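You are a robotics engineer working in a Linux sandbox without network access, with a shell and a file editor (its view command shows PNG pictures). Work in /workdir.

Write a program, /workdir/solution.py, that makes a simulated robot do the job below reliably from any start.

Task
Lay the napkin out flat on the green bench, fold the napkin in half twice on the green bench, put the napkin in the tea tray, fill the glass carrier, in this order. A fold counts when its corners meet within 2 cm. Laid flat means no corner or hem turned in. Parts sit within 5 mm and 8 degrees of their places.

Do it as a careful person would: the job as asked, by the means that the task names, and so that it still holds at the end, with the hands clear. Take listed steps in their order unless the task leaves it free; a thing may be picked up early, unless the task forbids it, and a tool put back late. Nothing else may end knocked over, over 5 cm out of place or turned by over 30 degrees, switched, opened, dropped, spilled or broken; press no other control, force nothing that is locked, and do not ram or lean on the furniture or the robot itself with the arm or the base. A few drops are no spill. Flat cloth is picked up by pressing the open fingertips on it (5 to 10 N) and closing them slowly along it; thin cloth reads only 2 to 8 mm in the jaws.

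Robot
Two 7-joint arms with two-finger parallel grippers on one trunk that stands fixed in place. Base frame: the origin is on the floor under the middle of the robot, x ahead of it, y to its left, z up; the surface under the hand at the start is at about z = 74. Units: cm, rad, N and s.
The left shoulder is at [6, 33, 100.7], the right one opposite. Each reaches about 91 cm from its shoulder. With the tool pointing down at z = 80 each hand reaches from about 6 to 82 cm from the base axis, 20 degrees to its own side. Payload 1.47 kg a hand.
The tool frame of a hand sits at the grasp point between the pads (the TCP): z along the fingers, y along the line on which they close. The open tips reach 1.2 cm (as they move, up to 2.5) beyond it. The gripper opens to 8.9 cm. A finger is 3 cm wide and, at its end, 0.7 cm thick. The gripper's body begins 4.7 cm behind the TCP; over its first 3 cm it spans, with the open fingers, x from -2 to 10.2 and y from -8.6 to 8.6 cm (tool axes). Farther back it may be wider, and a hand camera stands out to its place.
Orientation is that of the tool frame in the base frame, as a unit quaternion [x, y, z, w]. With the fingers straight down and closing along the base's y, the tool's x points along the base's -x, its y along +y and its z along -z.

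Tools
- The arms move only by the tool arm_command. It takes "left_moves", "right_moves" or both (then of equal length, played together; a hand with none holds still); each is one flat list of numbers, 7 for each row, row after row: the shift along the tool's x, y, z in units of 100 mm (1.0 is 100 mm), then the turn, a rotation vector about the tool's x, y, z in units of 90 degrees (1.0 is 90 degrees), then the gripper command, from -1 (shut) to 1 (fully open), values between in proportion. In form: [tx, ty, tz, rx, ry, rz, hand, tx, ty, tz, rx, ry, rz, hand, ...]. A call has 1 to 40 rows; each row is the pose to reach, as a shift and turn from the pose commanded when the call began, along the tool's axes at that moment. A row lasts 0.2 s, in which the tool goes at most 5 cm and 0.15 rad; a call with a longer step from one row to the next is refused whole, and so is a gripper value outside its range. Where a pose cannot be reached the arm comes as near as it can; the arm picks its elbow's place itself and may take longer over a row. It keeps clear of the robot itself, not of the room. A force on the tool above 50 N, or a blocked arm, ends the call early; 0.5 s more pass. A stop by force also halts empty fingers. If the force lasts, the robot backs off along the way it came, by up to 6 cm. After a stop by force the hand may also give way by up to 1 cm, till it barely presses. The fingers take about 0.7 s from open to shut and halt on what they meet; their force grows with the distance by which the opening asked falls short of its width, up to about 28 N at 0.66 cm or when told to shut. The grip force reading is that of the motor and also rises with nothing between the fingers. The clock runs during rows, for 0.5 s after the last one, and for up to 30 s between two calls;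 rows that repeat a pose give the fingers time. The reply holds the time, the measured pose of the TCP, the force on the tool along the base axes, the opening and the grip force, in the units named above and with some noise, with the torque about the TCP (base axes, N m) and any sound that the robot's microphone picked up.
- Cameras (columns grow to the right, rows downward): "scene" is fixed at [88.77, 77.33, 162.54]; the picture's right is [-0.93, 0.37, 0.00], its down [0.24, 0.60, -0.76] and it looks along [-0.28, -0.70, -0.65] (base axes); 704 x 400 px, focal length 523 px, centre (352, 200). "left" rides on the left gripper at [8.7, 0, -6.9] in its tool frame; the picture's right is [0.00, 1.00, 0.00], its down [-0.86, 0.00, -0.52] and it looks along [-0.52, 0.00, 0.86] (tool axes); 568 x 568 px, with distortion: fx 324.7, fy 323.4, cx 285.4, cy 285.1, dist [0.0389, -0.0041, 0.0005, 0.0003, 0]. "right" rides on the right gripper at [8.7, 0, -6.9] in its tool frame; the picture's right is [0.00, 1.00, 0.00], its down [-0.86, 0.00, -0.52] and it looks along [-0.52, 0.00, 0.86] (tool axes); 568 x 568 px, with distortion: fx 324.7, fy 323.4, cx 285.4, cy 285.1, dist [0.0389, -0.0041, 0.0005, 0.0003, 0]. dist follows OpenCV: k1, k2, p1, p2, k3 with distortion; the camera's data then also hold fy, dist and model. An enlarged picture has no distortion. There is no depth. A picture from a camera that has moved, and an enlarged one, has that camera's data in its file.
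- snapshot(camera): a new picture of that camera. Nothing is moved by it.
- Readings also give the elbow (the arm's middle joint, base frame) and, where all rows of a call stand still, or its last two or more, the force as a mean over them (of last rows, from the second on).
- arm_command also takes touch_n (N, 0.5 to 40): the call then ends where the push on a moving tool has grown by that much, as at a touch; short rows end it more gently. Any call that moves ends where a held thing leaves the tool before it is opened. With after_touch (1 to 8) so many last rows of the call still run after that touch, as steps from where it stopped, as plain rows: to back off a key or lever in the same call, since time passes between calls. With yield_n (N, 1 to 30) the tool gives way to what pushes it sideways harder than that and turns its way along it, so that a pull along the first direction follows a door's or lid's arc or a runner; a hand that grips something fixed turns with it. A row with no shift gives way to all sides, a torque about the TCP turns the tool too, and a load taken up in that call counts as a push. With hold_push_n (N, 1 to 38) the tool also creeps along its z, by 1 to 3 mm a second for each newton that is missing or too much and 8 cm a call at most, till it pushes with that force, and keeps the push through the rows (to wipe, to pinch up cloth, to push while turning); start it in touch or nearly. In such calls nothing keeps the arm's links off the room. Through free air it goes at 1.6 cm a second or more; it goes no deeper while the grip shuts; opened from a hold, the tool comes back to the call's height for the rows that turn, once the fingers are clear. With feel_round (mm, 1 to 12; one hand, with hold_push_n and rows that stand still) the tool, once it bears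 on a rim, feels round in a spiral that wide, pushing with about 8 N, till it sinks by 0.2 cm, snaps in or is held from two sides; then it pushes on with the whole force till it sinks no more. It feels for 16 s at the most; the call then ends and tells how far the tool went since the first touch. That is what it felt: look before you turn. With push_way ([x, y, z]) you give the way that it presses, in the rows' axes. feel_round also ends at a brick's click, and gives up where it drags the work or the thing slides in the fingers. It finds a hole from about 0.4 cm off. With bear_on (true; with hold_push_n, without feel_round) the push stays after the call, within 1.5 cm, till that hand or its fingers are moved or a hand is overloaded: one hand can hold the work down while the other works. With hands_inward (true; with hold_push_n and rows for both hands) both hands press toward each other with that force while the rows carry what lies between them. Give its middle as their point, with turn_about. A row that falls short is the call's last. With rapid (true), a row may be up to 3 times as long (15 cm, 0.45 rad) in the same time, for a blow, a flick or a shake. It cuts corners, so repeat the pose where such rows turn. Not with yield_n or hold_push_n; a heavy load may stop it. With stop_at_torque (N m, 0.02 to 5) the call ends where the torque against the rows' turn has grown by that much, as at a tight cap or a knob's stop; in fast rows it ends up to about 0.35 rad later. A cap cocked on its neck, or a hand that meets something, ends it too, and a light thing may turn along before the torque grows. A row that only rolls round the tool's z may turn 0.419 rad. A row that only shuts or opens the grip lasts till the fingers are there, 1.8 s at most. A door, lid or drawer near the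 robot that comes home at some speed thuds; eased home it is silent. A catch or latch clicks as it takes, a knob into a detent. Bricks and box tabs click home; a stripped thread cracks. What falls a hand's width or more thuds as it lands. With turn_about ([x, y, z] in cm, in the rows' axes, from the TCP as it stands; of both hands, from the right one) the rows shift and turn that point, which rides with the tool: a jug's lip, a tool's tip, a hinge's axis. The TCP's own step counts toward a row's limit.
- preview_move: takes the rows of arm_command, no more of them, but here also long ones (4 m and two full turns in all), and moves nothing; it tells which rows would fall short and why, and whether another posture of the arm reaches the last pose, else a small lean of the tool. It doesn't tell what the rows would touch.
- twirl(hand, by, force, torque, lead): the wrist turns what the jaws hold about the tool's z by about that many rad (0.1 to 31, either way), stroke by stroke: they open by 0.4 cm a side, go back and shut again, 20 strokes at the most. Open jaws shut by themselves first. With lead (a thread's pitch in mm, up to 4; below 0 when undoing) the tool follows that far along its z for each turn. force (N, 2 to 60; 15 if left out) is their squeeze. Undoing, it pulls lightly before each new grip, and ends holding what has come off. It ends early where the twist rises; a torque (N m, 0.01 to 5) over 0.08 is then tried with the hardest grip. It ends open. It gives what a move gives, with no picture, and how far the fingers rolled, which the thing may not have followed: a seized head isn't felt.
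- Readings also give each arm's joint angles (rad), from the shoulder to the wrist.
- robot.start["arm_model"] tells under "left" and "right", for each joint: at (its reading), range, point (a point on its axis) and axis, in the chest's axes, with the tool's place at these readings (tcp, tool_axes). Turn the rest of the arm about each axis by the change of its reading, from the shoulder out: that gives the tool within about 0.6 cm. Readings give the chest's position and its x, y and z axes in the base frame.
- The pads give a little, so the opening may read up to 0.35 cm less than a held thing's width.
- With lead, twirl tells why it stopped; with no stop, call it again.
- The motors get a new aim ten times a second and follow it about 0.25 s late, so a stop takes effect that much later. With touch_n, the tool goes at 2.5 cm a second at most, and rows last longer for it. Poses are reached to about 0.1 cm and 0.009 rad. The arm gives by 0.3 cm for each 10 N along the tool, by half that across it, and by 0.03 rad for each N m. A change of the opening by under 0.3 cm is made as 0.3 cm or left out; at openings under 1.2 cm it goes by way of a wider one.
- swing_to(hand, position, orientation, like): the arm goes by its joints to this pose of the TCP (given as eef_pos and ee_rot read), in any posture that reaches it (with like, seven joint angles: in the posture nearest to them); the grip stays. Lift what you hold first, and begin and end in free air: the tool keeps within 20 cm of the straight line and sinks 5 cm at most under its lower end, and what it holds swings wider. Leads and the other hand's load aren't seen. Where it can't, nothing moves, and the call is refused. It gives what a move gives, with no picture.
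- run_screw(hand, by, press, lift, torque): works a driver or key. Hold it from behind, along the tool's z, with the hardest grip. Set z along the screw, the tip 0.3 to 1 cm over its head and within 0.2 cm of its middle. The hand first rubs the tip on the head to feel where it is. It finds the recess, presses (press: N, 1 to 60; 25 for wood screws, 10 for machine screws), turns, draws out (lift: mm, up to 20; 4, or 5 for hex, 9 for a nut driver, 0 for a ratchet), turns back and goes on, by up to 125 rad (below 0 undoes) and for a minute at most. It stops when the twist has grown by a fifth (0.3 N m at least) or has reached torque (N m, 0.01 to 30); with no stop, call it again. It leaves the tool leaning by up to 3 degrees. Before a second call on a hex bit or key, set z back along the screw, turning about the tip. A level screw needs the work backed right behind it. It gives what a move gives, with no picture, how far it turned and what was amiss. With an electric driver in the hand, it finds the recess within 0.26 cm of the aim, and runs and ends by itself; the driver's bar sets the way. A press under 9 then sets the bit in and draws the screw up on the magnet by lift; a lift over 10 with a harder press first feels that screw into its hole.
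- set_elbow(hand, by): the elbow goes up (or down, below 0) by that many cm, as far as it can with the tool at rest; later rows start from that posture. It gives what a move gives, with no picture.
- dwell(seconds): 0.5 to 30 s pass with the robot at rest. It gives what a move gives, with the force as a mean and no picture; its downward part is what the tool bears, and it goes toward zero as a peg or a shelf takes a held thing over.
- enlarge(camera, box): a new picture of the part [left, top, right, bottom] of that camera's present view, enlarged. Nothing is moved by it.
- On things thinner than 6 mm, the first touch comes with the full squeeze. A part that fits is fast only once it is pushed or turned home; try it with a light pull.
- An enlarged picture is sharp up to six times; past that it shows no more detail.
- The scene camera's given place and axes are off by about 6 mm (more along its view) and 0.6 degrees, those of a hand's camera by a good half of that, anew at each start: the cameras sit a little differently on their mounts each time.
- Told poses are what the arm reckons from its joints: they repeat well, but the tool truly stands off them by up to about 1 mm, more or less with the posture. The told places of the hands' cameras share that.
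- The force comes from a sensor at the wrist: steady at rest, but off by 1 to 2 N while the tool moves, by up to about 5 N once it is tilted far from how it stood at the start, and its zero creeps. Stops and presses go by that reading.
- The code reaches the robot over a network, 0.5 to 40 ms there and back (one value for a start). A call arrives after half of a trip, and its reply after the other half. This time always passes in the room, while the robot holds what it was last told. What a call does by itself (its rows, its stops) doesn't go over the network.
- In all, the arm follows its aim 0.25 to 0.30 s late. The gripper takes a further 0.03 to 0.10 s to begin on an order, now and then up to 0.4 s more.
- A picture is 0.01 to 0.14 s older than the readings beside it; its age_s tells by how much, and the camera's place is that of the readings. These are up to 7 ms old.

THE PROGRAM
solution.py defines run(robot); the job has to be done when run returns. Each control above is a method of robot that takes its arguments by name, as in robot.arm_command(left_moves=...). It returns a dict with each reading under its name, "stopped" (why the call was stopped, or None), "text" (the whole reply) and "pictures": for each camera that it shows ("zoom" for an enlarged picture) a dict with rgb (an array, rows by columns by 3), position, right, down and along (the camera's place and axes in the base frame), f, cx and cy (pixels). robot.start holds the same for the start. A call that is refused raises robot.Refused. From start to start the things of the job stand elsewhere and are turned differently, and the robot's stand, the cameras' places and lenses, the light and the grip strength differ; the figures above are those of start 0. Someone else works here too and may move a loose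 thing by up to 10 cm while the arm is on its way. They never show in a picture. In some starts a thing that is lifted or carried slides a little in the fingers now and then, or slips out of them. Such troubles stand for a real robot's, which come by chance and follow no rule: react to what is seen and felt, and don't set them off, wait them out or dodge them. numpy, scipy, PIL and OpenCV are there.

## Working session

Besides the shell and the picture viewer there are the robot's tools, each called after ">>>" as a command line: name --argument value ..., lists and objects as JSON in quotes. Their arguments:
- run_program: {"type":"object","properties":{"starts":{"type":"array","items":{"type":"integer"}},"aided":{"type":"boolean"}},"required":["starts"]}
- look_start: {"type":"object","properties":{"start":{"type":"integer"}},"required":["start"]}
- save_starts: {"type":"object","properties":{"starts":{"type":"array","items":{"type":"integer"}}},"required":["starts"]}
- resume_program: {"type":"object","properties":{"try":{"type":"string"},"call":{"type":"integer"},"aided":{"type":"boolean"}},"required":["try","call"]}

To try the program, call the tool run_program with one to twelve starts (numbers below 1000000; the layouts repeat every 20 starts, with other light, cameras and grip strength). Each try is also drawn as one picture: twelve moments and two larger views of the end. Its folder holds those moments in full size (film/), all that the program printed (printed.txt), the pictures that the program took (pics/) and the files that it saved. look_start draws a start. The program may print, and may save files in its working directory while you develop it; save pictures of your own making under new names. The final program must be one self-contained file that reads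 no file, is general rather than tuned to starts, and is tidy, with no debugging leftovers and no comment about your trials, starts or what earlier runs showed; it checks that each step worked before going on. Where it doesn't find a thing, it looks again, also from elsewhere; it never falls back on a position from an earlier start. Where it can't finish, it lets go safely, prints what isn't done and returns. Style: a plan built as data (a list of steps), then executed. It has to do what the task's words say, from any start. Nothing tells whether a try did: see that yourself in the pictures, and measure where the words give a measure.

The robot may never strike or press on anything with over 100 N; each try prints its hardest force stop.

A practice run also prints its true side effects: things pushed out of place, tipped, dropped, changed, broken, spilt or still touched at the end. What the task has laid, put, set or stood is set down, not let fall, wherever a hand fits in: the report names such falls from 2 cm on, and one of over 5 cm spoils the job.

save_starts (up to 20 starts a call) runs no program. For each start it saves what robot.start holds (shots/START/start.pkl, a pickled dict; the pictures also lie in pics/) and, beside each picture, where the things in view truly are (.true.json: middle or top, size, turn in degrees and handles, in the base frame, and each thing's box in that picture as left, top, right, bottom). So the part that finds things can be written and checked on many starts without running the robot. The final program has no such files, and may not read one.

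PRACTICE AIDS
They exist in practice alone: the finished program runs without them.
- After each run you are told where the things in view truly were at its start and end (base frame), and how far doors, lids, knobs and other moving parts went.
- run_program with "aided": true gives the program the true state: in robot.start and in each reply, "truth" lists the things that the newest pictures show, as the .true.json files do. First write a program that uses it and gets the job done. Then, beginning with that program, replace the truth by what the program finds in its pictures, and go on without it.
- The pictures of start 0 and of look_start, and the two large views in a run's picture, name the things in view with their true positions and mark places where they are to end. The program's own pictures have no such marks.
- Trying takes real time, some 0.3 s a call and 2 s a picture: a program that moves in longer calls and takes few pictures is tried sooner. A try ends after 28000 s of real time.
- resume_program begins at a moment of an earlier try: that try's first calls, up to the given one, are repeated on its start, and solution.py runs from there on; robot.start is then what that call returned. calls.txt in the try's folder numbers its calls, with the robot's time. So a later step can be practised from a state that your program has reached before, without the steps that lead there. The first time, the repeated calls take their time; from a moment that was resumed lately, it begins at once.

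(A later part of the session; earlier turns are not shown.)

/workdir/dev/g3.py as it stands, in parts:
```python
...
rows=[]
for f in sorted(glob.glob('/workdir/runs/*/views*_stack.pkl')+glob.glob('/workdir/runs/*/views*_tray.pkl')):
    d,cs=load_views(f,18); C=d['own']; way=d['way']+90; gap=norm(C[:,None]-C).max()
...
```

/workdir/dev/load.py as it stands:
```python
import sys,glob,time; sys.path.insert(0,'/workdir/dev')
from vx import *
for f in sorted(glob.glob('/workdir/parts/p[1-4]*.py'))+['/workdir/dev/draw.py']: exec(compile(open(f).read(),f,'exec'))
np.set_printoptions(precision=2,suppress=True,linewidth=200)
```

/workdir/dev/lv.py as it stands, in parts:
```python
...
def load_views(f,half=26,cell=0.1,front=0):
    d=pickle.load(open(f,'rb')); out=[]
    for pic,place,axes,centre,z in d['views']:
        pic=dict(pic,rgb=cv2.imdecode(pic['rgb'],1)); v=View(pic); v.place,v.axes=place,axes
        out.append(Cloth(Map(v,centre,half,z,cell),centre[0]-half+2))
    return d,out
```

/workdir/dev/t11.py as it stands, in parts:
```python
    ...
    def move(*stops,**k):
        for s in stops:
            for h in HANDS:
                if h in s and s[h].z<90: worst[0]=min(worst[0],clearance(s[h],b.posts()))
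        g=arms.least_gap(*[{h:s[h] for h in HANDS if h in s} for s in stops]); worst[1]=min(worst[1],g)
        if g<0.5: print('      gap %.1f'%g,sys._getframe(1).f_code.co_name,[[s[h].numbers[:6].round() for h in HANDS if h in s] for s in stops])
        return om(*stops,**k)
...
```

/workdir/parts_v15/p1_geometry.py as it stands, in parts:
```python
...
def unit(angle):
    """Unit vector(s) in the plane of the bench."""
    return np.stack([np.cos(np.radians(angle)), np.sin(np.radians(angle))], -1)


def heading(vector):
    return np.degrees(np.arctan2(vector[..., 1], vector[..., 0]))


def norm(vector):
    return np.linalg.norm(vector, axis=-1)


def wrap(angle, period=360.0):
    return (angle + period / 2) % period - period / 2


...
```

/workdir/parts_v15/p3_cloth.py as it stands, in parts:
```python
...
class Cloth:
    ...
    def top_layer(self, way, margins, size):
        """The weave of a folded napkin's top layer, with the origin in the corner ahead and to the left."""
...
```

View /workdir/viz/a.jpg

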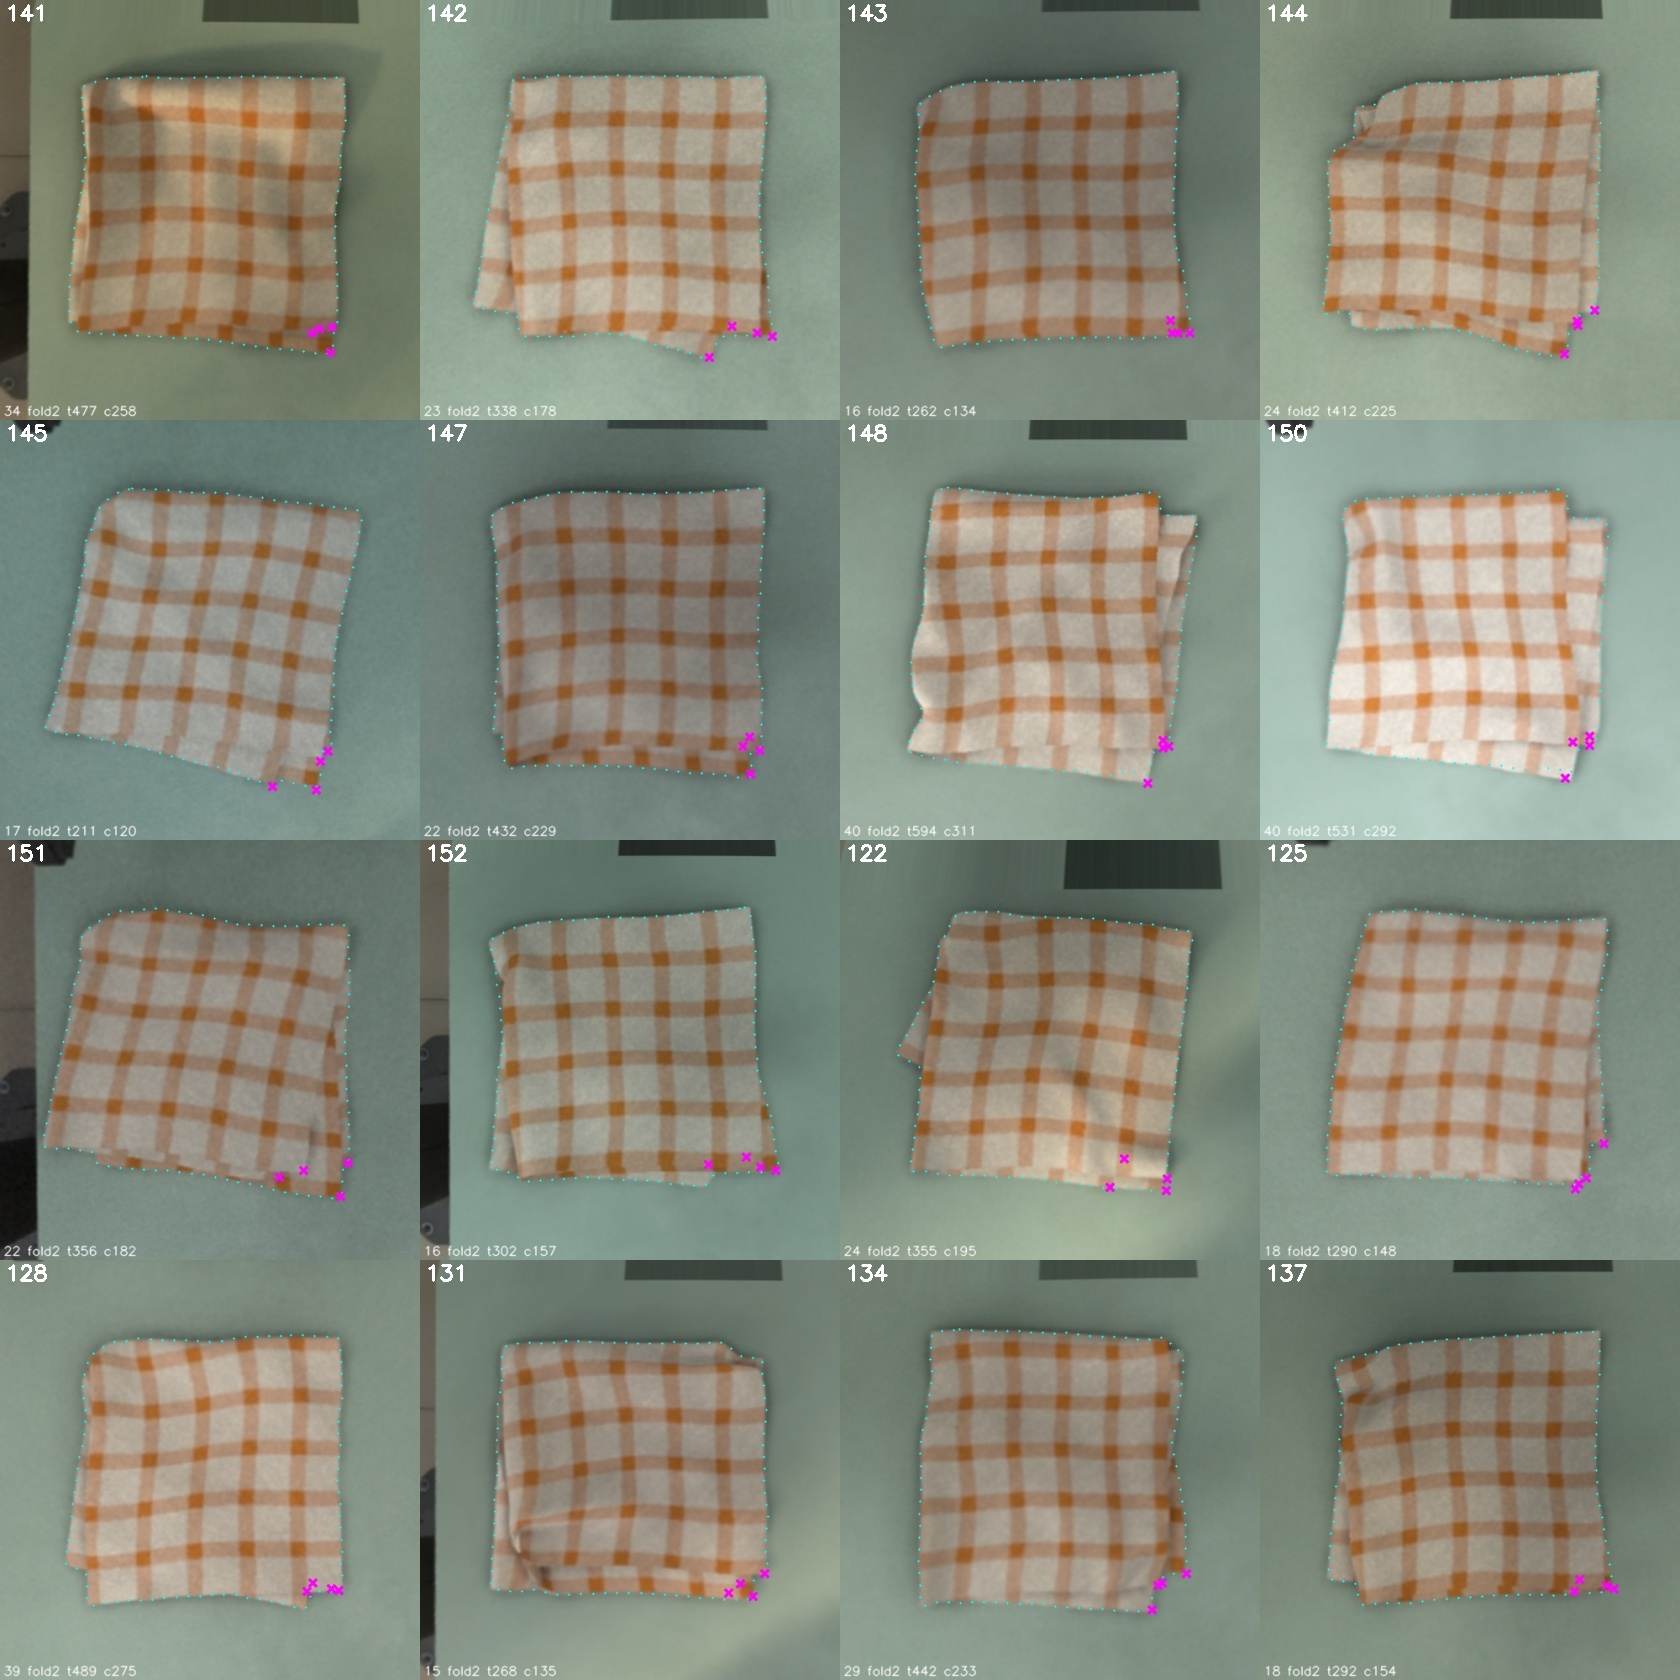

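```bash
cd /workdir; python3 - <<'E'
import cv2,numpy as np,glob
ims=[]
for r,k in [('077_start141',0),('077_start142',0),('077_start143',0),('077_start144',0),('077_start145',0),('077_start147',0),('077_start148',1),('077_start150',0),('077_start151',0),('077_start152',0),('076_start122',0),('076_start125',0),('076_start128',0),('076_start131',0),('076_start134',0),('076_start137',0)]:
    f=sorted(glob.glob(f'runs/{r}/d*fold2.jpg'))[k]
    f=[g for g in sorted(glob.glob(f'runs/{r}/d*fold1.jpg')) if g<f][-1]
    im=cv2.imread(f); h=im.shape[0]; im=cv2.resize(im[:,int(h*.22):int(h*.78)],None,fx=.75,fy=.75,interpolation=cv2.INTER_AREA); cv2.putText(im,r[-3:],(5,20),0,0.7,(255,255,255),2); ims.append(im)
cv2.imwrite('viz/a.jpg',np.vstack([np.hstack(ims[i:i+8]) for i in range(0,16,8)]))
E
```

```text
(no output)
```

View /workdir/viz/a.jpg

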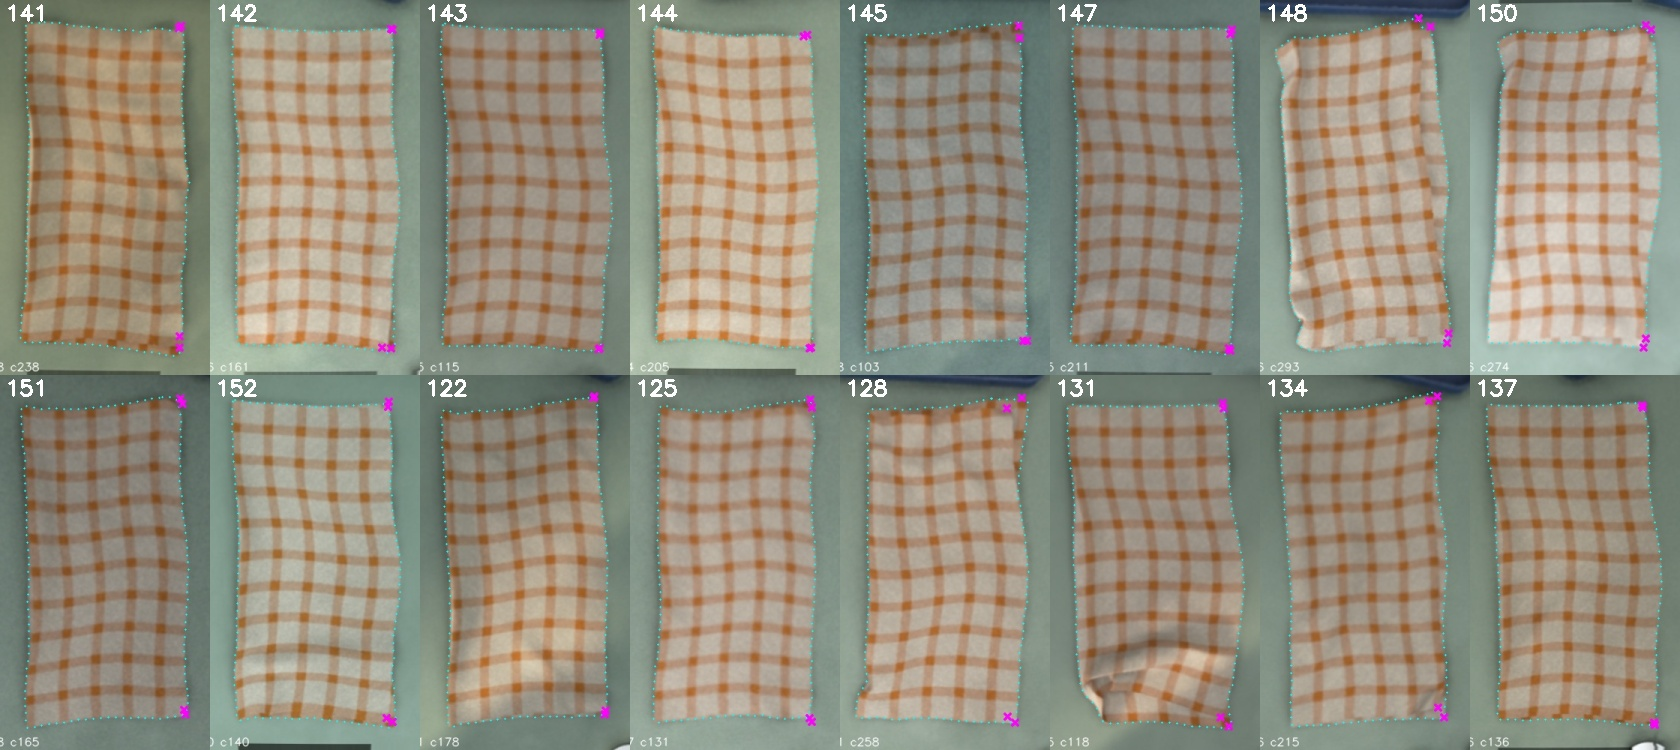

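```bash
cd /workdir; cat > dev/f5.py <<'E'
import sys,re,glob,numpy as np,ast
np.set_printoptions(precision=1,suppress=True,linewidth=200,floatmode='fixed',sign=' ')
def C_of(l):
    m=re.search(r'\[\[.*?\]\]',l); return np.array(ast.literal_eval(m.group(0)))
for d in sorted(sum([glob.glob(g) for g in sys.argv[1:]],[])):
    o=None
    for l in open(d+'/log.txt'):
        w=l.split()
        if len(w)<2: continue
        if w[1]=='FLAT':
            C=C_of(l)[:,:2]; C=C-C.mean(0); o=[(C@v).argmax() for v in ((1,1),(-1,1),(-1,-1),(1,-1))]; n=0; C1=None
        if o is None: continue
        if w[1]=='sides': sides=l.strip()[len(w[0])+7:]; n+=1
        if w[1]=='frame' and C1 is not None and n==0: fr=l.split('frame')[1].split('area')[0]
        if w[1]=='shut': wid=l.split('shut')[1].split('call')[0]
        if w[1]=='fold1' and 'pairs' in l: C1=C_of(l[l.index('call'):])[o]
        if w[1]=='hung' and w[2]=='way': way=float(w[3])
        if w[1]=='fold2' and 'pairs' in l and n:
            C=C_of(l[l.index('call'):])[o]
            u=np.array([np.cos(np.radians(way+180)),np.sin(np.radians(way+180))]); v=np.array([u[1],-u[0]]); P=(C-C[0])[:,:2]
            a,c=P@u,P@v; L=(C1[1]-C1[0])[:2]; R=(C1[2]-C1[3])[:2]
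            print(d[5:],n,'W',np.array([a[1]-L[1],a[2]-a[3]+R[1]]),'fan',np.array([c[1]-L[0],c[2]-c[3]-R[0]]),'b,d',np.array([a[3],c[3]]),wid,sides[:75],fr); o=None
E
python3 dev/f5.py 'runs/074*' 'runs/076*' 'runs/077*' | cut -c1-220
```

```text
074_start103 1 W [ 0.8  0.7] fan [-0.9 -0.6] b,d [ 2.4 -3.3]  [0.29, 0.29]  [[48.08, -38.80], [50.38, -4.62]] [32.67 -20.25] [49.87 -21.41] 176.15  [40.91 -21.35] 177.10 [17.27 34.33] 
074_start106 1 W [ 2.1  1.4] fan [-3.0 -0.8] b,d [-1.1 -0.5]  [0.27, 0.23]  [[50.49, -45.96], [49.98, -12.08]] [33.48 -29.43] [51.49 -29.16] 180.85  [42.29 -29.26] 180.25 [17.78 33.63] 
074_start106 1 W [-0.8  0.7] fan [ 2.7 -0.5] b,d [-3.4  3.6]  [1.09, 0.23]  [[50.88, -46.74], [50.06, -12.77]] [33.17 -30.33] [51.36 -29.89] 181.38  [42.1 -29.65] 181.43 [17.86 33.3] 
074_start107 1 W [ 1.9  2.3] fan [-2.1 -1.4] b,d [-0.6  0.4]  [0.67, 0.2]  [[50.24, -44.61], [50.59, -10.07]] [33.21 -26.82] [51.75 -27.01] 179.41  [42.51 -27.42] 179.34 [18.1 33.72] 
074_start113 1 W [-0.0  0.5] fan [ 0.2 -1.6] b,d [-0.9  0.9]  [0.33, 0.33]  [[49.44, -30.06], [47.87, 3.08]] [32.41 -13.91] [49.38 -13.1] 182.72  [40.86 -14.14] 180.65 [16.91 32.74] 
074_start117 1 W [ 2.4  1.8] fan [-4.4 -0.9] b,d [-1.9 -0.5]  [0.28, 0.2]  [[49.13, -29.43], [49.38, 3.62]] [32.99 -12.93] [50.66 -13.06] 179.55  [41.59 -12.82] 177.58 [17.51 32.98] 
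076_start122 1 W [ 0.4  1.7] fan [-0.0 -1.1] b,d [-1.4 -2.9]  [0.76, 0.28]  [[49.72, -29.00], [50.76, 4.74]] [33.87 -11.53] [50.75 -12.05] 178.23  [42.22 -11.51] 178.77 [17.08 32.97] 
076_start125 1 W [ 0.7  1.4] fan [ 0.0 -1.1] b,d [-2.7  1.7]  [0.24, 0.67]  [[50.42, -33.56], [50.10, 0.07]] [33.9 -17.05] [50.52 -16.89] 180.53  [42.15 -16.65] 181.06 [16.77 32.97] 
076_start128 1 W [ 0.5 -0.5] fan [ 0.3 -2.0] b,d [-0.5 -1.7]  [0.28, 0.28]  [[51.18, -35.98], [50.35, -1.52]] [34.43 -19.05] [51.39 -18.64] 181.38  [42.78 -18.58] 182.27 [17.18 33.48] 
076_start129 1 W [ 1.1  2.0] fan [-0.2 -0.1] b,d [-2.1 -0.5]  [0.24, 0.27]  [[50.05, -39.19], [50.22, -5.33]] [33.73 -22.34] [50.62 -22.42] 179.71  [41.98 -22.54] 179.62 [16.95 33.46] 
076_start131 1 W [ 0.5  1.2] fan [-1.7 -0.9] b,d [ 0.7 -1.6]  [0.56, 0.28]  [[51.35, -31.45], [52.12, 2.74]] [35.19 -13.88] [53.05 -14.29] 178.70  [43.92 -14.43] 177.57 [17.56 33.68] 
076_start132 1 W [ 0.2  0.6] fan [ 0.4 -0.3] b,d [-0.7  0.9]  [0.27, 0.32]  [[50.29, -31.92], [50.52, 2.05]] [33.84 -14.72] [50.64 -14.83] 179.61  [42.11 -14.52] 179.81 [16.94 33.31] 
076_start134 1 W [ 0.5  1.0] fan [-1.1 -0.7] b,d [-0.7  1.9]  [0.29, 0.29]  [[49.37, -44.99], [50.61, -10.78]] [33.69 -27.19] [50.4 -27.8] 177.91  [41.79 -27.15] 177.66 [16.85 33.46] 
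076_start136 1 W [ 0.3  1.9] fan [ 0.4 -3.0] b,d [ 0.3 -0.2]  [0.57, 0.19]  [[48.43, -29.59], [53.04, 3.78]] [34.48 -10.55] [51.14 -12.86] 172.12  [42.34 -12.22] 172.01 [16.92 33.31] 
076_start137 1 W [-0.1  1.0] fan [ 0.4 -0.4] b,d [-0.5 -1.8]  [0.77, 0.29]  [[49.91, -27.84], [51.09, 6.34]] [33.98 -10.33] [51.33 -10.93] 178.01  [42.28 -10.86] 177.81 [17.45 33.51] 
076_start139 1 W [ 3.3  3.8] fan [-4.2 -6.4] b,d [-3.5  0.9]  [0.27, 0.86]  [[49.90, -49.45], [50.28, -15.44]] [33.78 -32.42] [50.43 -32.6] 179.35  [41.86 -31.97] 179.82 [17.03 33.23] 
076_start139 1 W [ 4.3 -4.4] fan [-6.0 -6.5] b,d [ 0.1 -0.0]  [0.62, 0.2]  [[49.97, -47.96], [50.02, -14.03]] [33.52 -30.88] [50.62 -30.9] 179.91  [41.88 -31.24] 179.97 [17.09 33.54] 
076_start140 1 W [ 0.2  0.9] fan [ 0.3 -0.4] b,d [-0.5 -0.2]  [0.33, 0.33]  [[50.49, -33.34], [50.84, 0.58]] [34.38 -16.36] [51.47 -16.54] 179.41  [42.51 -16.47] 179.11 [17.25 33.29] 
077_start141 1 W [ 0.5  0.5] fan [-0.1 -0.3] b,d [ 0.1 -0.8]  [0.29, 0.29]  -16.98 -0.08 [([36.73, -12.71], 91.82), ([49.46, -11.7], 89.44)]  [42.32 -11.86] 181.03 [17.24 33.83] 
077_start142 1 W [ 0.1  2.0] fan [-0.0 -1.4] b,d [-0.5 -1.7]  [0.27, 0.32]  -16.82 0.0 [([36.19, -11.72], 90.87), ([49.02, -11.22], 89.40)]  [41.98 -11.47] 179.18 [17.18 33.51] 
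077_start142 2 W [ 0.2  2.0] fan [-0.3  2.1] b,d [-6.5 -1.2]  [0.32, 0.32]  -16.26 0.0 [([36.54, -11.56], 88.81), ([48.36, -10.85], 87.53)]  [42. -11.13] 179.15 [17.21 33.37] 
077_start143 1 W [ 0.1  1.1] fan [ 0.7  0.2] b,d [-0.8 -0.5]  [0.24, 0.27]  -17.05 0.0 [([36.16, -20.11], 91.71), ([49.27, -19.62], 88.78)]  [41.89 -19.92] 179.76 [17.62 33.79] 
077_start143 2 W [ 0.3  1.9] fan [-0.3 -1.4] b,d [-0.6 -1.9]  [0.27, 0.27]  -16.48 0.0 [([36.64, -20.1], 87.32), ([48.75, -19.03], 87.22)]  [41.95 -19.76] 179.89 [17.13 33.63] 
077_start144 1 W [ 2.3  1.2] fan [-1.0 -0.7] b,d [-0.7  1.2]  [0.29, 0.24]  -17.22 -0.07 [([36.3, -23.97], 92.61), ([49.17, -23.1], 91.12)]  [42.22 -23.58] 179.42 [16.94 32.73] 
077_start145 1 W [ 1.7  1.3] fan [-2.8 -0.7] b,d [-0.7  0.5]  [0.29, 0.29]  -16.85 -0.11 [([35.79, -16.12], 85.93), ([48.48, -16.84], 87.27)]  [41.6 -17.17] 179.73 [17.12 33.12] 
077_start145 1 W [ 0.5  2.4] fan [ 0.4 -1.7] b,d [-1.6  0.9]  [0.29, 0.29]  -15.86 0.0 [([36.08, -16.23], 92.62), ([47.88, -16.79], 88.23)]  [42.13 -16.69] 180.23 [17.14 33.68] 
077_start146 1 W [ 1.0  1.2] fan [-0.8 -1.0] b,d [ 1.3  3.6]  [0.4, 0.28]  -16.72 0.0 [([35.96, -28.75], 90.99), ([48.58, -28.92], 93.18)]  [42.24 -29.65] 180.84 [16.99 34.52] 
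077_start147 1 W [ 1.3  1.1] fan [-0.8 -0.3] b,d [-0.9 -0.7]  [0.25, 0.25]  -17.15 0.0 [([36.33, -25.7], 90.96), ([49.51, -24.94], 88.74)]  [42.06 -25.28] 180.35 [17.69 33.89] 
077_start148 3 W [ 1.1  1.6] fan [-1.6 -0.8] b,d [-0.1  2.6]  [0.31, 0.28]  -16.85 0.0 [([36.48, -17.49], 84.06), ([49.17, -19.1], 85.49)]  [42.11 -17.91] 178.28 [17.12 32.92] 
077_start148 1 W [ 1.3  1.3] fan [-0.9 -0.9] b,d [-0.5  0.0]  [0.28, 0.31]  -15.46 0.0 [([35.57, -18.], 84.90), ([46.66, -19.49], 82.19)]  [41.72 -18.6] 176.55 [16.91 33.48] 
077_start150 1 W [ 1.5  1.1] fan [-0.1 -0.5] b,d [-0.4  1.1]  [0.29, 0.29]  -15.36 0.0 [([36.64, -14.25], 90.63), ([47.69, -14.53], 89.02)]  [42.6 -14.18] 182.00 [17.23 33.14] 
077_start151 1 W [ 0.9  1.6] fan [-1.5 -0.3] b,d [-0.4  3.0]  [0.37, 0.28]  -16.87 -0.20 [([36.77, -15.08], 86.12), ([49.45, -16.27], 87.19)]  [42.36 -15.99] 179.24 [17.2 33.33] 
077_start152 1 W [-0.2 -0.1] fan [ 0.3 -2.6] b,d [-0.7 -1.0]  [0.31, 0.28]  -16.83 0.0 [([36.79, -13.08], 91.23), ([49.67, -12.36], 89.01)]  [42.4 -12.76] 179.37 [17.2 33.53] 
077_start152 3 W [ 0.3  0.5] fan [-0.6 -0.4] b,d [-2.1  0.6]  [0.28, 0.28]  -15.94 0.0 [([36.44, -14.13], 87.52), ([47.68, -12.18], 89.19)]  [42.56 -12.9] 180.00 [17.31 33.61] 
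```

```bash
cd /workdir; cat dev/lv.py; sed -n 1,60p dev/g7.py; cat parts/p3_cloth.py
```

```text
exec(open('/workdir/dev/load.py').read())
import pickle
def trace(*a): pass
def load_views(f,half=26,cell=0.1,front=0):
    d=pickle.load(open(f,'rb')); out=[]
    for pic,place,axes,centre,z in d['views']:
        pic=dict(pic,rgb=cv2.imdecode(pic['rgb'],1)); v=View(pic); v.place,v.axes=place,axes
        out.append(Cloth(Map(v,centre,half,z,cell),centre[0]-half+2))
    return d,out
exec(open('/workdir/dev/lv.py').read())
np.set_printoptions(precision=1,suppress=True,linewidth=200,floatmode='fixed',sign=' ')
def local(w,pts):
    g=np.tile([-8.0,-8.0],(len(pts),1)); J=np.linalg.inv(w.at(np.array([[-7,-8],[-8,-7.]]))-w.at((-8,-8)))
    for _ in range(6): g=g+(pts-w.at(g))@J
    return g
seen=set(); out=[]
for f in sorted(glob.glob('/workdir/runs/*/views*_strip.pkl')):
    d=pickle.load(open(f,'rb')); key=d['own'].tobytes()
    if key in seen: continue
    seen.add(key)
    d,cs=load_views(f,24); C=d['own']; way=d['way']+180; m=d.get('margins'); S=np.array([16.4,33.5])
    if m is None:
        c=[(sum(norm(C[:,:2]-w.at(p)).min() for p in ((0,0),(0,-33.5))),m) for m in itertools.product((0.46,2.89),repeat=2) for c in cs[:1] if (w:=c.top_layer(way,np.array(m),S))]
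        m=np.array(min(c)[1]) if c else np.array([.46,.46])
    V=[(c.outline,c.top_layer(way,m,S)) for c in cs]; V=[x for x in V if x[1]]
    if not V: print(f,'none',np.sort(norm(C[:,None]-C)[np.triu_indices(4,1)])[1]); continue
    for side in (0,1):
        X=[];Ls=[]
        for o,w in V:
            u,v=local(w,o).T; L=local(w,C[:,:2])
            if side: v=-33.5-v; L[:,1]=-33.5-L[:,1]
            L=L[np.argsort(-L[:,1])[:2]]; Ls.append(L[np.argsort(norm(L))])
            X.append([u[v>-6].max(),v[u>-6].max(),-np.median(u[(v>-5)&(v<-1)&(u<-8)]),-(u+v).max()/1.414,len(w.found)])
        L=np.mean(Ls,0); out.append((norm(L[1]-L[0]),f[14:-10],side,L[0],L[1],np.mean(X,0)))
for r in sorted(out,key=lambda r:r[0]): print('%.1f'%r[0],*r[1:])
pickle.dump(out,open('/workdir/viz/stripfeat.pkl','wb'))
# ---------------------------------------------------------------- the napkin in a picture
@dataclass(eq=False)
class Tip:
    """A place on the napkin's outline where a hand could pinch it."""
    xy: np.ndarray
    hems: tuple             # headings of the outline from there, the anticlockwise one first
    cramped: tuple = (0, 0)  # for each hem, how far the outline strays from it where a pinch would be
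    match: float = 0.0      # how well the checks there fit a corner of the napkin
    stripes: tuple = (0, 0)  # for each hem of that corner, 1 if it carries a stripe
    due: np.ndarray = None  # at a spread napkin's corner, where its hems would meet
    missing: float = None   # and how far the cloth stays short of that
    shared: int = None      # at a folded napkin's corner, the hem that leads to the other corner to be taken

    @property
    def is_corner(self):
        return self.match > 0.78

    @property
    def doubt(self):
        """0 for a clean corner of the napkin, more for one that is rumpled or turned in."""
        return min(4.0, 15 * max(0.0, 0.93 - self.match)) + 2 * max(0.0, (self.missing or 0.0) - 0.5)

    @property
    def opening(self):
        return (self.hems[1] - self.hems[0]) % 360

    @property
    def outward(self):
        return self.hems[0] + self.opening / 2 + 180


@dataclass
class Weave:
    """Tells where the points of a smooth layer of the napkin lie, from the crossings of its stripes."""
    fit: RBFInterpolator
    found: np.ndarray       # the crossings that were found, in cm along the stripes
    origin: np.ndarray = None

    @property
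    def is_complete(self):
        return len(self.found) >= 95 and np.allclose(np.ptp(self.found, axis=0), 9 * CHECK)

    @property
    def margins(self):
        """With the origin in the napkin's middle: how far its far and left hems lie beyond their last stripes."""
        return self.origin + NAPKIN / 2 - self.found.max(0)

    @property
    def corners(self):
        return self.at(square(0, 0, NAPKIN / 2))

    @property
    def skew(self):
        """By how much the diagonal from near left is longer than the other."""
        return norm(self.corners[0] - self.corners[2]) - norm(self.corners[1] - self.corners[3])

    def at(self, points):
        """The places of points, given in cm along the stripes from the origin, ahead and to the left."""
        return self.fit(self.origin + np.reshape(points, (-1, 2))).reshape(np.shape(points))

    def local(self, places):
        """The points that lie at these places."""
        points = self.found.mean(0) - self.origin
        back = np.linalg.inv(self.at(points + np.eye(2)) - self.at(points))
        for _ in range(7):
            points = points + (places - self.at(points)) @ back
        return points


class Cloth:
    """The napkin as one map shows it: its mask, outline and tips."""

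    def __init__(self, chart, front=0.0):
        self.chart = chart
        warm = (chart.blur(chart.pale, 0.08) > 0.065) & (chart.blur(chart.red - chart.blue, 0.08) > 0.04)
        red = chart.blur(chart.red, 0.15)
        dots = (red > 0.34) & (red - chart.blur(red, 1.0) > 0.08) & (chart.light > -1.2) & chart.seen
        mask = warm & (chart.light > -1.1) & chart.seen & (chart.grid[..., 0] > front)
        mask = ndimage.binary_opening(mask & (chart.distance(dots) < 4.0), iterations=2)
        self.mask = largest_patch(mask, dots)
        self.area = self.mask.sum() * chart.cell ** 2
        self.found = self.area > 25 and dots[self.mask].mean() > 0.02
        if self.found:
            self.centre = chart.grid[self.mask].mean(0)
            self.outline = chart.outline(self.mask)
            fingers = (chart.light < -0.9) & (chart.blur(chart.blue - chart.red, 0.2) < 0.25)
            hidden = np.pad(~chart.seen[1:-1, 1:-1], 1, constant_values=True)
            hidden |= ndimage.binary_opening(fingers & ~self.mask, iterations=round(0.6 / chart.cell))
            self.whole = chart.distance(hidden)[self.mask].min() > 0.4

    def tips(self):
        """The pointed places of the outline."""
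        line = self.outline
        ahead, behind = np.roll(line, -16, 0) - line, np.roll(line, 16, 0) - line
        angle = (heading(behind) - heading(ahead)) % 360
        sharpest = angle == ndimage.minimum_filter1d(angle, 21, mode="wrap")
        return [self.tip(index) for index in np.flatnonzero(sharpest & (angle < 140))]

    def edges(self):
        """Places all along the outline."""
        return [self.plain_tip(index) for index in range(0, len(self.outline), 30)]

    def corners(self):
        """Where the hems of a spread-out napkin meet or would meet, anticlockwise from near left."""
        line, tips, corners = self.outline, self.tips(), []
        box = cv2.boxPoints(cv2.minAreaRect(line.astype(np.float32)))
        for way in sorted(heading(box - box.mean(0)), key=lambda way: (way - 90) % 360):
            index = (line @ unit(way)).argmax()
            arms = [line[(index + side * np.arange(45, 125)) % len(line)] for side in (1, -1)]
            ways = np.array([arm[40:].mean(0) - arm[:40].mean(0) for arm in arms])
            point = crossing(arms[0].mean(0), ways[0], arms[1].mean(0), ways[1])
            tip = min(tips, key=lambda tip: norm(tip.xy - point) - 2 * tip.match, default=None)
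            missing = max(0.0, (point - line[index]) @ unit(way))
            if tip is None or (not tip.is_corner and missing > 1.0) or norm(tip.xy - point) > 3:
                tip = self.plain_tip(norm(line - point).argmin())
            if tip.match < 0.85 and missing < 1.6:
                tip = replace(tip, xy=point, cramped=(0, 0))
            hems = tip.hems if tip.match > 0.9 else tuple(heading(ways))
            corners.append(replace(tip, hems=hems, due=point, missing=missing))
        return corners

    def worst_corner(self):
        """That corner of a spread-out napkin which is most turned in, judged by the weave if it shows."""
        tips = self.corners()
        if self.weave:
            tips = [replace(tip, due=due, missing=norm(self.outline - due).min() - 0.6 * (tip.match > 0.9))
                    for tip, due in zip(tips, self.weave.corners)]
        return max(tips, key=lambda tip: tip.missing)

    def checks(self, way, inset=0.0):
        """The checks of the top layer, followed outward from the middle; None if they are not regular."""
        red = self.chart.blur(self.chart.red, 0.3)
        peaks = (red == ndimage.maximum_filter(red, round(2.2 / self.chart.cell))) & (red > 0.3)
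        dots = cKDTree(self.chart.grid[peaks & (self.chart.distance(~self.mask) > inset)])
        if dots.n < 12:
            return None
        steps = CHECK * np.mgrid[-6:7, -6:7].reshape(2, -1).T
        places = dots.data[dots.query(self.centre)[1]] + steps @ unit(self.frame(way)[1] + np.array([0, 90]))
        for ring in (1, 2, 3, 4, 5, 6, 6, 6):
            gap, index = dots.query(places)
            near = (gap < 1.1) & (np.abs(steps).max(1) < (ring + 0.5) * CHECK)
            if near.sum() < 7:
                return None
            fit = RBFInterpolator(steps[near], dots.data[index[near]], smoothing=5)
            places = fit(steps)
        return Weave(fit, steps[near])

    @cached_property
    def weave(self):
        """The weave of a spread-out napkin, with the origin in its middle; None if it is not all in sight."""
        weave = self.checks(0)
        if weave is None or not weave.is_complete:
            return None
        # Of two opposite hems, one carries a stripe.
        middles = square((weave.found.min(0) + weave.found.max(0)) / 2, 0, (CHECK - STRIPE) / 2)
        return replace(weave, origin=middles[norm(weave.fit(middles) - self.centre).argmin()])

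    def top_layer(self, way, margins, size):
        """The weave of a folded napkin's top layer, with the origin in the corner ahead and to the left."""
        weave = self.checks(way, 1.8)
        if weave is None:
            return None
        middle = weave.found.mean(0)
        place = weave.fit(middle[None])[0]
        rough = middle + size - [self.depth(place, self.frame(way)[1] + turn) for turn in (180, 270)]
        return replace(weave, origin=rough + wrap(margins - rough, CHECK))

    def frame(self, way):
        """The middle, the turn (near to way) and the two sizes of the napkin, taken as a rectangle."""
        turn = way + wrap(cv2.minAreaRect(self.outline.astype(np.float32))[2] - way, 90)
        axes = unit(turn + np.array([0, 90]))
        low, high = np.percentile(self.outline @ axes.T, (9, 91), axis=0)
        return (low + high) / 2 @ axes, turn, high - low

    def ends_of_side(self, way):
        """The two ends of that side of the napkin which faces a way, the right one first."""
        middle, turn, size = self.frame(way)
        axes, ends = unit(turn + np.array([0, 90])), []
        for side in (-1, 1):
            local = (self.outline - middle) @ axes.T * (1, side)
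            short = size / 2 - local
            ahead, aside = (np.median(local[(np.abs(short[:, 1 - k] - 3.5) < 2) & (local[:, k] > 0), k]) for k in (0, 1))
            ends.append(middle + (ahead, side * aside) @ axes)
        return np.array(ends)

    def depth(self, point, way):
        """How far the outline lies from a point within it, going one way."""
        local = (self.outline - point) @ unit(way + np.array([0, 90])).T
        return np.median(local[(local[:, 0] > 0) & (np.abs(local[:, 1]) < 4), 0])

    def stray(self):
        """How far corners and hems lie from where the weave of a spread-out napkin puts them."""
        weave = self.weave if self.area > 0.92 * NAPKIN ** 2 else None
        if weave is None:
            return np.inf
        corners = square(0, 0, NAPKIN / 2)
        places = weave.at(np.linspace(corners, np.roll(corners, 1, 0), 30))
        stray = cKDTree(self.outline).query(places)[0]
        for tip in self.tips():     # a corner that shows all its checks is not turned in
            stray -= 0.6 * (tip.match > 0.9) * (norm(places - tip.xy) < 3)
        trace("   weave", len(weave.found), "area", self.area / NAPKIN ** 2, "corners", stray[0], "hems", stray[3:-3].max(0))  # DBG
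        return stray.max()

    def plain_tip(self, index):
        """The tip at an outline point, with the ways that the outline takes from there."""
        line = self.outline
        arms = [line[(index + way * np.arange(4, 64)) % len(line)] - line[index] for way in (1, -1)]
        hems = [heading(arm[20:40].mean(0) - arm[:15].mean(0)) for arm in arms]
        return Tip(line[index], tuple(hems), tuple(np.abs(arm @ unit(hem + 90)).mean()
                                                    for arm, hem in zip(arms, hems)))

    def tip(self, index):
        """Fit the checks beside an outline point to each kind of corner that the napkin has."""
        line = self.outline
        arms = [line[(index + way * np.arange(4, 24)) % len(line)] for way in (1, -1)]
        ways = np.array([arm[10:].mean(0) - arm[:10].mean(0) for arm in arms])
        ways /= norm(ways)[:, None]
        tip = self.plain_tip(index)
        if not 45 < (heading(ways[1]) - heading(ways[0])) % 360 < 130:
            return tip
        point = crossing(arms[0].mean(0), ways[0], arms[1].mean(0), ways[1])
        if norm(point - tip.xy) < 0.6:
            tip.xy = point
        steps = np.arange(0.2, 3.9, 0.2)
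        u, v = (axis.ravel() for axis in np.meshgrid(steps, steps))
        u, v = u[u + v < 6.0], v[u + v < 6.0]
        sides = [np.array([scale * unit(heading(way) + turn) for scale in (0.78, 0.9, 1.0, 1.08)
                           for turn in (-8, 0, 8)]) for way in ways]
        points = (tip.xy + u[:, None] * sides[0][:, None, None]
                  + v[:, None] * sides[1][None, :, None]).reshape(-1, len(u), 2)
        tone = np.interp(self.chart.sample(self.chart.red, points), (0.15, 0.31, 0.6), (0, 1, 2))
        tone -= tone.mean(1, keepdims=True)
        for first, second in itertools.product((0, 1), repeat=2):
            pattern = stripe_share(u, first) + stripe_share(v, second)
            pattern -= pattern.mean()
            match = (tone @ pattern / (norm(tone) * norm(pattern) + 1e-9)).max()
            if match > tip.match:
                tip.match, tip.stripes = match, (second, first)
        return tip


def stripe_share(distance, hem_is_striped):
    """1 on a stripe and 0 between stripes, at a distance from a hem."""
    middle = STRIPE / 2 if hem_is_striped else CHECK - STRIPE / 2
    return np.clip((STRIPE / 2 - np.abs(wrap(distance - middle, CHECK))) / 0.3 + 0.5, 0, 1)
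```

```bash
cd /workdir; cat > dev/g8.py <<'E'
exec(open('/workdir/dev/lv.py').read())
np.set_printoptions(precision=1,suppress=True,linewidth=200,floatmode='fixed',sign=' ')
rows=[]
for run in sorted(glob.glob('/workdir/runs/07[467]*')):
    fs=sorted(glob.glob(run+'/views*.pkl'))
    for a,b in zip(fs,fs[1:]):
        if not(a.endswith('strip.pkl') and b.endswith('stack.pkl')): continue
        d,cs=load_views(a,24); C=d['own'][:,:2]; way=d['way']+180; m=d.get('margins'); S=np.array([16.4,33.5]); e=pickle.load(open(b,'rb')); E=e['own'][:,:2]
        # labels from the FLAT line
        L=[l for l in open(run+'/log.txt') if ' FLAT ' in l and float(l.split()[0])<d['t']][-1]
        F=np.array(eval(L[L.index('[['):]))[:,:2]; F=F-F.mean(0); o=[(F@v).argmax() for v in ((1,1),(-1,1),(-1,-1),(1,-1))]
        C,E=C[o],E[o]
        if m is None:
            c=[(sum(norm(C-w.at(p)).min() for p in ((0,0),(0,-33.5))),m) for m in itertools.product((0.46,2.89),repeat=2) for c in cs[:1] if (w:=c.top_layer(way,np.array(m),S))]
            m=np.array(min(c)[1]) if c else np.array([.46,.46])
        W=[w for c in cs if (w:=c.top_layer(way,m,S))]
        if not W: continue
        at=lambda p:np.mean([w.at(np.array(p,float)) for w in W],0)
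        M=-16.75; ul=heading(at((-1.8,M))-at((-14.5,M)))
        vl=np.mean([heading(at((u,M+3.4))-at((u,M-3.4))) for u in (-1.8,-8,-14.5)])
        vg=np.mean([heading(at((u,-1))-at((u,-32.5))) for u in (-1.8,-8,-14.5)])
        ug=np.mean([heading(at((-1.8,v))-at((-14.5,v))) for v in np.linspace(-2,-31.5,8)])
        bend=np.mean([heading(at((u,-1))-at((u,M)))-heading(at((u,M))-at((u,-32.5))) for u in (-1.8,-8,-14.5)])
        ax=unit(e['way']+np.array([180,90])); P=(E-E[0])@ax.T
        s=((C[1]-C[0])[1]+(C[2]-C[3])[1])/2
        print(a[14:-10],'local,global,mean,ul,bend,s',np.array([vl-ul-90,vg-ul-90,vg-ug-90,ul-wrap(way),bend,s]),'b,d',P[3],'gap %.1f'%norm(E[:,None]-E).max())
        rows.append([vl-ul-90,vg-ul-90,vg-ug-90,ul-wrap(way),bend,s,*P[3]])
R=np.array(rows); R=R[np.abs(R[:,6]+0.6)<2.2]; np.set_printoptions(precision=2)
print(len(R),np.corrcoef(R.T)[-1],R.std(0),R.mean(0))
for k in range(3):
    A=np.c_[R[:,k],np.ones(len(R))]; c=np.linalg.lstsq(A,R[:,7],rcond=None)[0]; print(k,c,(R[:,7]-A@c).std())
E
python3 dev/g8.py
```

```text
074_start103/views02 local,global,mean,ul,bend,s [ 0.6  1.0  1.8 -4.5 -6.3  0.8] b,d [ 2.4 -3.3] gap 5.1
074_start106/views01 local,global,mean,ul,bend,s [-3.7 -2.3 -2.2  3.1 10.2  0.6] b,d [-1.1 -0.5] gap 4.6
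074_start106/views03 local,global,mean,ul,bend,s [ 1.9  2.6  3.2 -0.1 -5.8 -0.6] b,d [-3.4  3.6] gap 5.0
074_start107/views01 local,global,mean,ul,bend,s [-1.8 -0.6 -0.0 -0.9  7.7  1.2] b,d [-0.6  0.4] gap 5.0
074_start113/views01 local,global,mean,ul,bend,s [-4.1 -3.1 -3.1  6.2  5.6  0.3] b,d [-0.9  0.9] gap 2.6
074_start117/views01 local,global,mean,ul,bend,s [-4.1 -2.9 -1.5  0.9  8.8  0.5] b,d [-1.9 -0.5] gap 5.5
076_start122/views02 local,global,mean,ul,bend,s [ 2.0  4.3  4.1 -3.7  4.1  0.1] b,d [-1.4 -2.9] gap 3.8
076_start125/views01 local,global,mean,ul,bend,s [-0.4  2.7  2.5 -1.9  2.4 -0.6] b,d [-2.7  1.7] gap 3.6
076_start128/views02 local,global,mean,ul,bend,s [-0.7  3.1  2.7 -3.1  8.8 -0.9] b,d [-0.5 -1.7] gap 2.1
076_start129/views02 local,global,mean,ul,bend,s [-5.1 -5.1 -4.3  4.5  5.4  0.5] b,d [-2.1 -0.5] gap 4.6
076_start131/views01 local,global,mean,ul,bend,s [-4.2 -0.9 -1.8  0.5 12.4  0.8] b,d [ 0.7 -1.6] gap 2.7
076_start132/views01 local,global,mean,ul,bend,s [ 0.8  3.5  3.3 -3.6  2.2 -0.6] b,d [-0.7  0.9] gap 1.7
076_start134/views01 local,global,mean,ul,bend,s [ 1.3  2.1  2.7 -2.0 -2.5  0.8] b,d [-0.7  1.9] gap 3.3
076_start136/views01 local,global,mean,ul,bend,s [-2.0 -2.6 -2.5  2.7  4.6  0.3] b,d [ 0.3 -0.2] gap 3.7
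076_start137/views01 local,global,mean,ul,bend,s [-4.0 -4.1 -3.5  3.9  7.2  0.3] b,d [-0.5 -1.8] gap 2.6
076_start139/views01 local,global,mean,ul,bend,s [ 0.9  3.5  3.4 -3.7  3.6 -0.4] b,d [-3.5  0.8] gap 8.6
076_start139/views03 local,global,mean,ul,bend,s [-3.3 -3.7 -3.0  3.9  4.6 -0.1] b,d [ 0.1 -0.0] gap 8.4
076_start140/views01 local,global,mean,ul,bend,s [-3.7 -3.2 -2.8  2.8  7.0  0.1] b,d [-0.5 -0.2] gap 1.4
077_start141/views02 local,global,mean,ul,bend,s [-5.1 -5.1 -4.3  4.7  4.8  0.7] b,d [ 0.1 -0.8] gap 1.8
077_start142/views01 local,global,mean,ul,bend,s [-3.2 -3.2 -2.6  3.8  4.4  0.0] b,d [-0.5 -1.7] gap 4.4
077_start142/views04 local,global,mean,ul,bend,s [-6.6 -4.8 -5.1  4.5 -1.5 -0.9] b,d [-6.5 -1.3] gap 6.8
077_start143/views01 local,global,mean,ul,bend,s [-3.2 -3.0 -2.4  3.3  7.0  0.1] b,d [-0.8 -0.5] gap 1.5
077_start143/views06 local,global,mean,ul,bend,s [-8.9 -6.4 -5.9  7.2 -6.5 -0.7] b,d [-0.7 -1.9] gap 4.6
077_start144/views02 local,global,mean,ul,bend,s [-2.7 -5.2 -4.6  5.2  5.4  0.1] b,d [-0.7  1.2] gap 3.5
077_start145/views01 local,global,mean,ul,bend,s [-1.3  1.9  2.3 -2.0  2.7 -0.6] b,d [-0.8  0.4] gap 4.4
077_start145/views03 local,global,mean,ul,bend,s [ 2.2  1.8  1.8 -2.1 -5.3  1.5] b,d [-1.6  0.8] gap 3.8
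077_start146/views01 local,global,mean,ul,bend,s [ 1.6  3.9  3.5 -0.8  2.8 -1.6] b,d [ 1.4  3.6] gap 5.2
077_start147/views02 local,global,mean,ul,bend,s [-4.6 -3.7 -3.1  3.9  7.6  0.4] b,d [-0.9 -0.7] gap 2.5
077_start148/views03 local,global,mean,ul,bend,s [ 0.1  3.4  3.1 -3.5  4.9  0.2] b,d [-0.1  2.6] gap 5.6
077_start148/views05 local,global,mean,ul,bend,s [ 0.9  1.5  2.2 -3.3 -5.6  0.9] b,d [-0.5 -0.1] gap 3.1
077_start150/views02 local,global,mean,ul,bend,s [ 0.8  1.9  2.3 -2.8 -6.8  0.7] b,d [-0.5  1.1] gap 3.2
077_start151/views01 local,global,mean,ul,bend,s [ 0.9  3.7  3.2 -3.7  4.2 -0.6] b,d [-0.7  2.9] gap 4.7
077_start152/views01 local,global,mean,ul,bend,s [-3.8 -3.8 -3.3  4.6  6.7 -0.1] b,d [-0.8 -1.0] gap 4.5
077_start152/views05 local,global,mean,ul,bend,s [-12.3  -7.1  -6.1   7.4  -3.4  -0.7] b,d [-2.1  0.6] gap 3.2
30 [ 0.39  0.42  0.43 -0.35 -0.27 -0.21  0.09  1.00] [ 3.19  3.46  3.16  3.60  4.95  0.68  0.82  1.49] [-2.40 -1.07 -0.77  1.17  3.71  0.12 -0.73  0.08]
0 [ 0.18  0.52] 1.3694593781590625
1 [ 0.18  0.28] 1.3483592134077256
2 [ 0.20  0.24] 1.345529910999226
```

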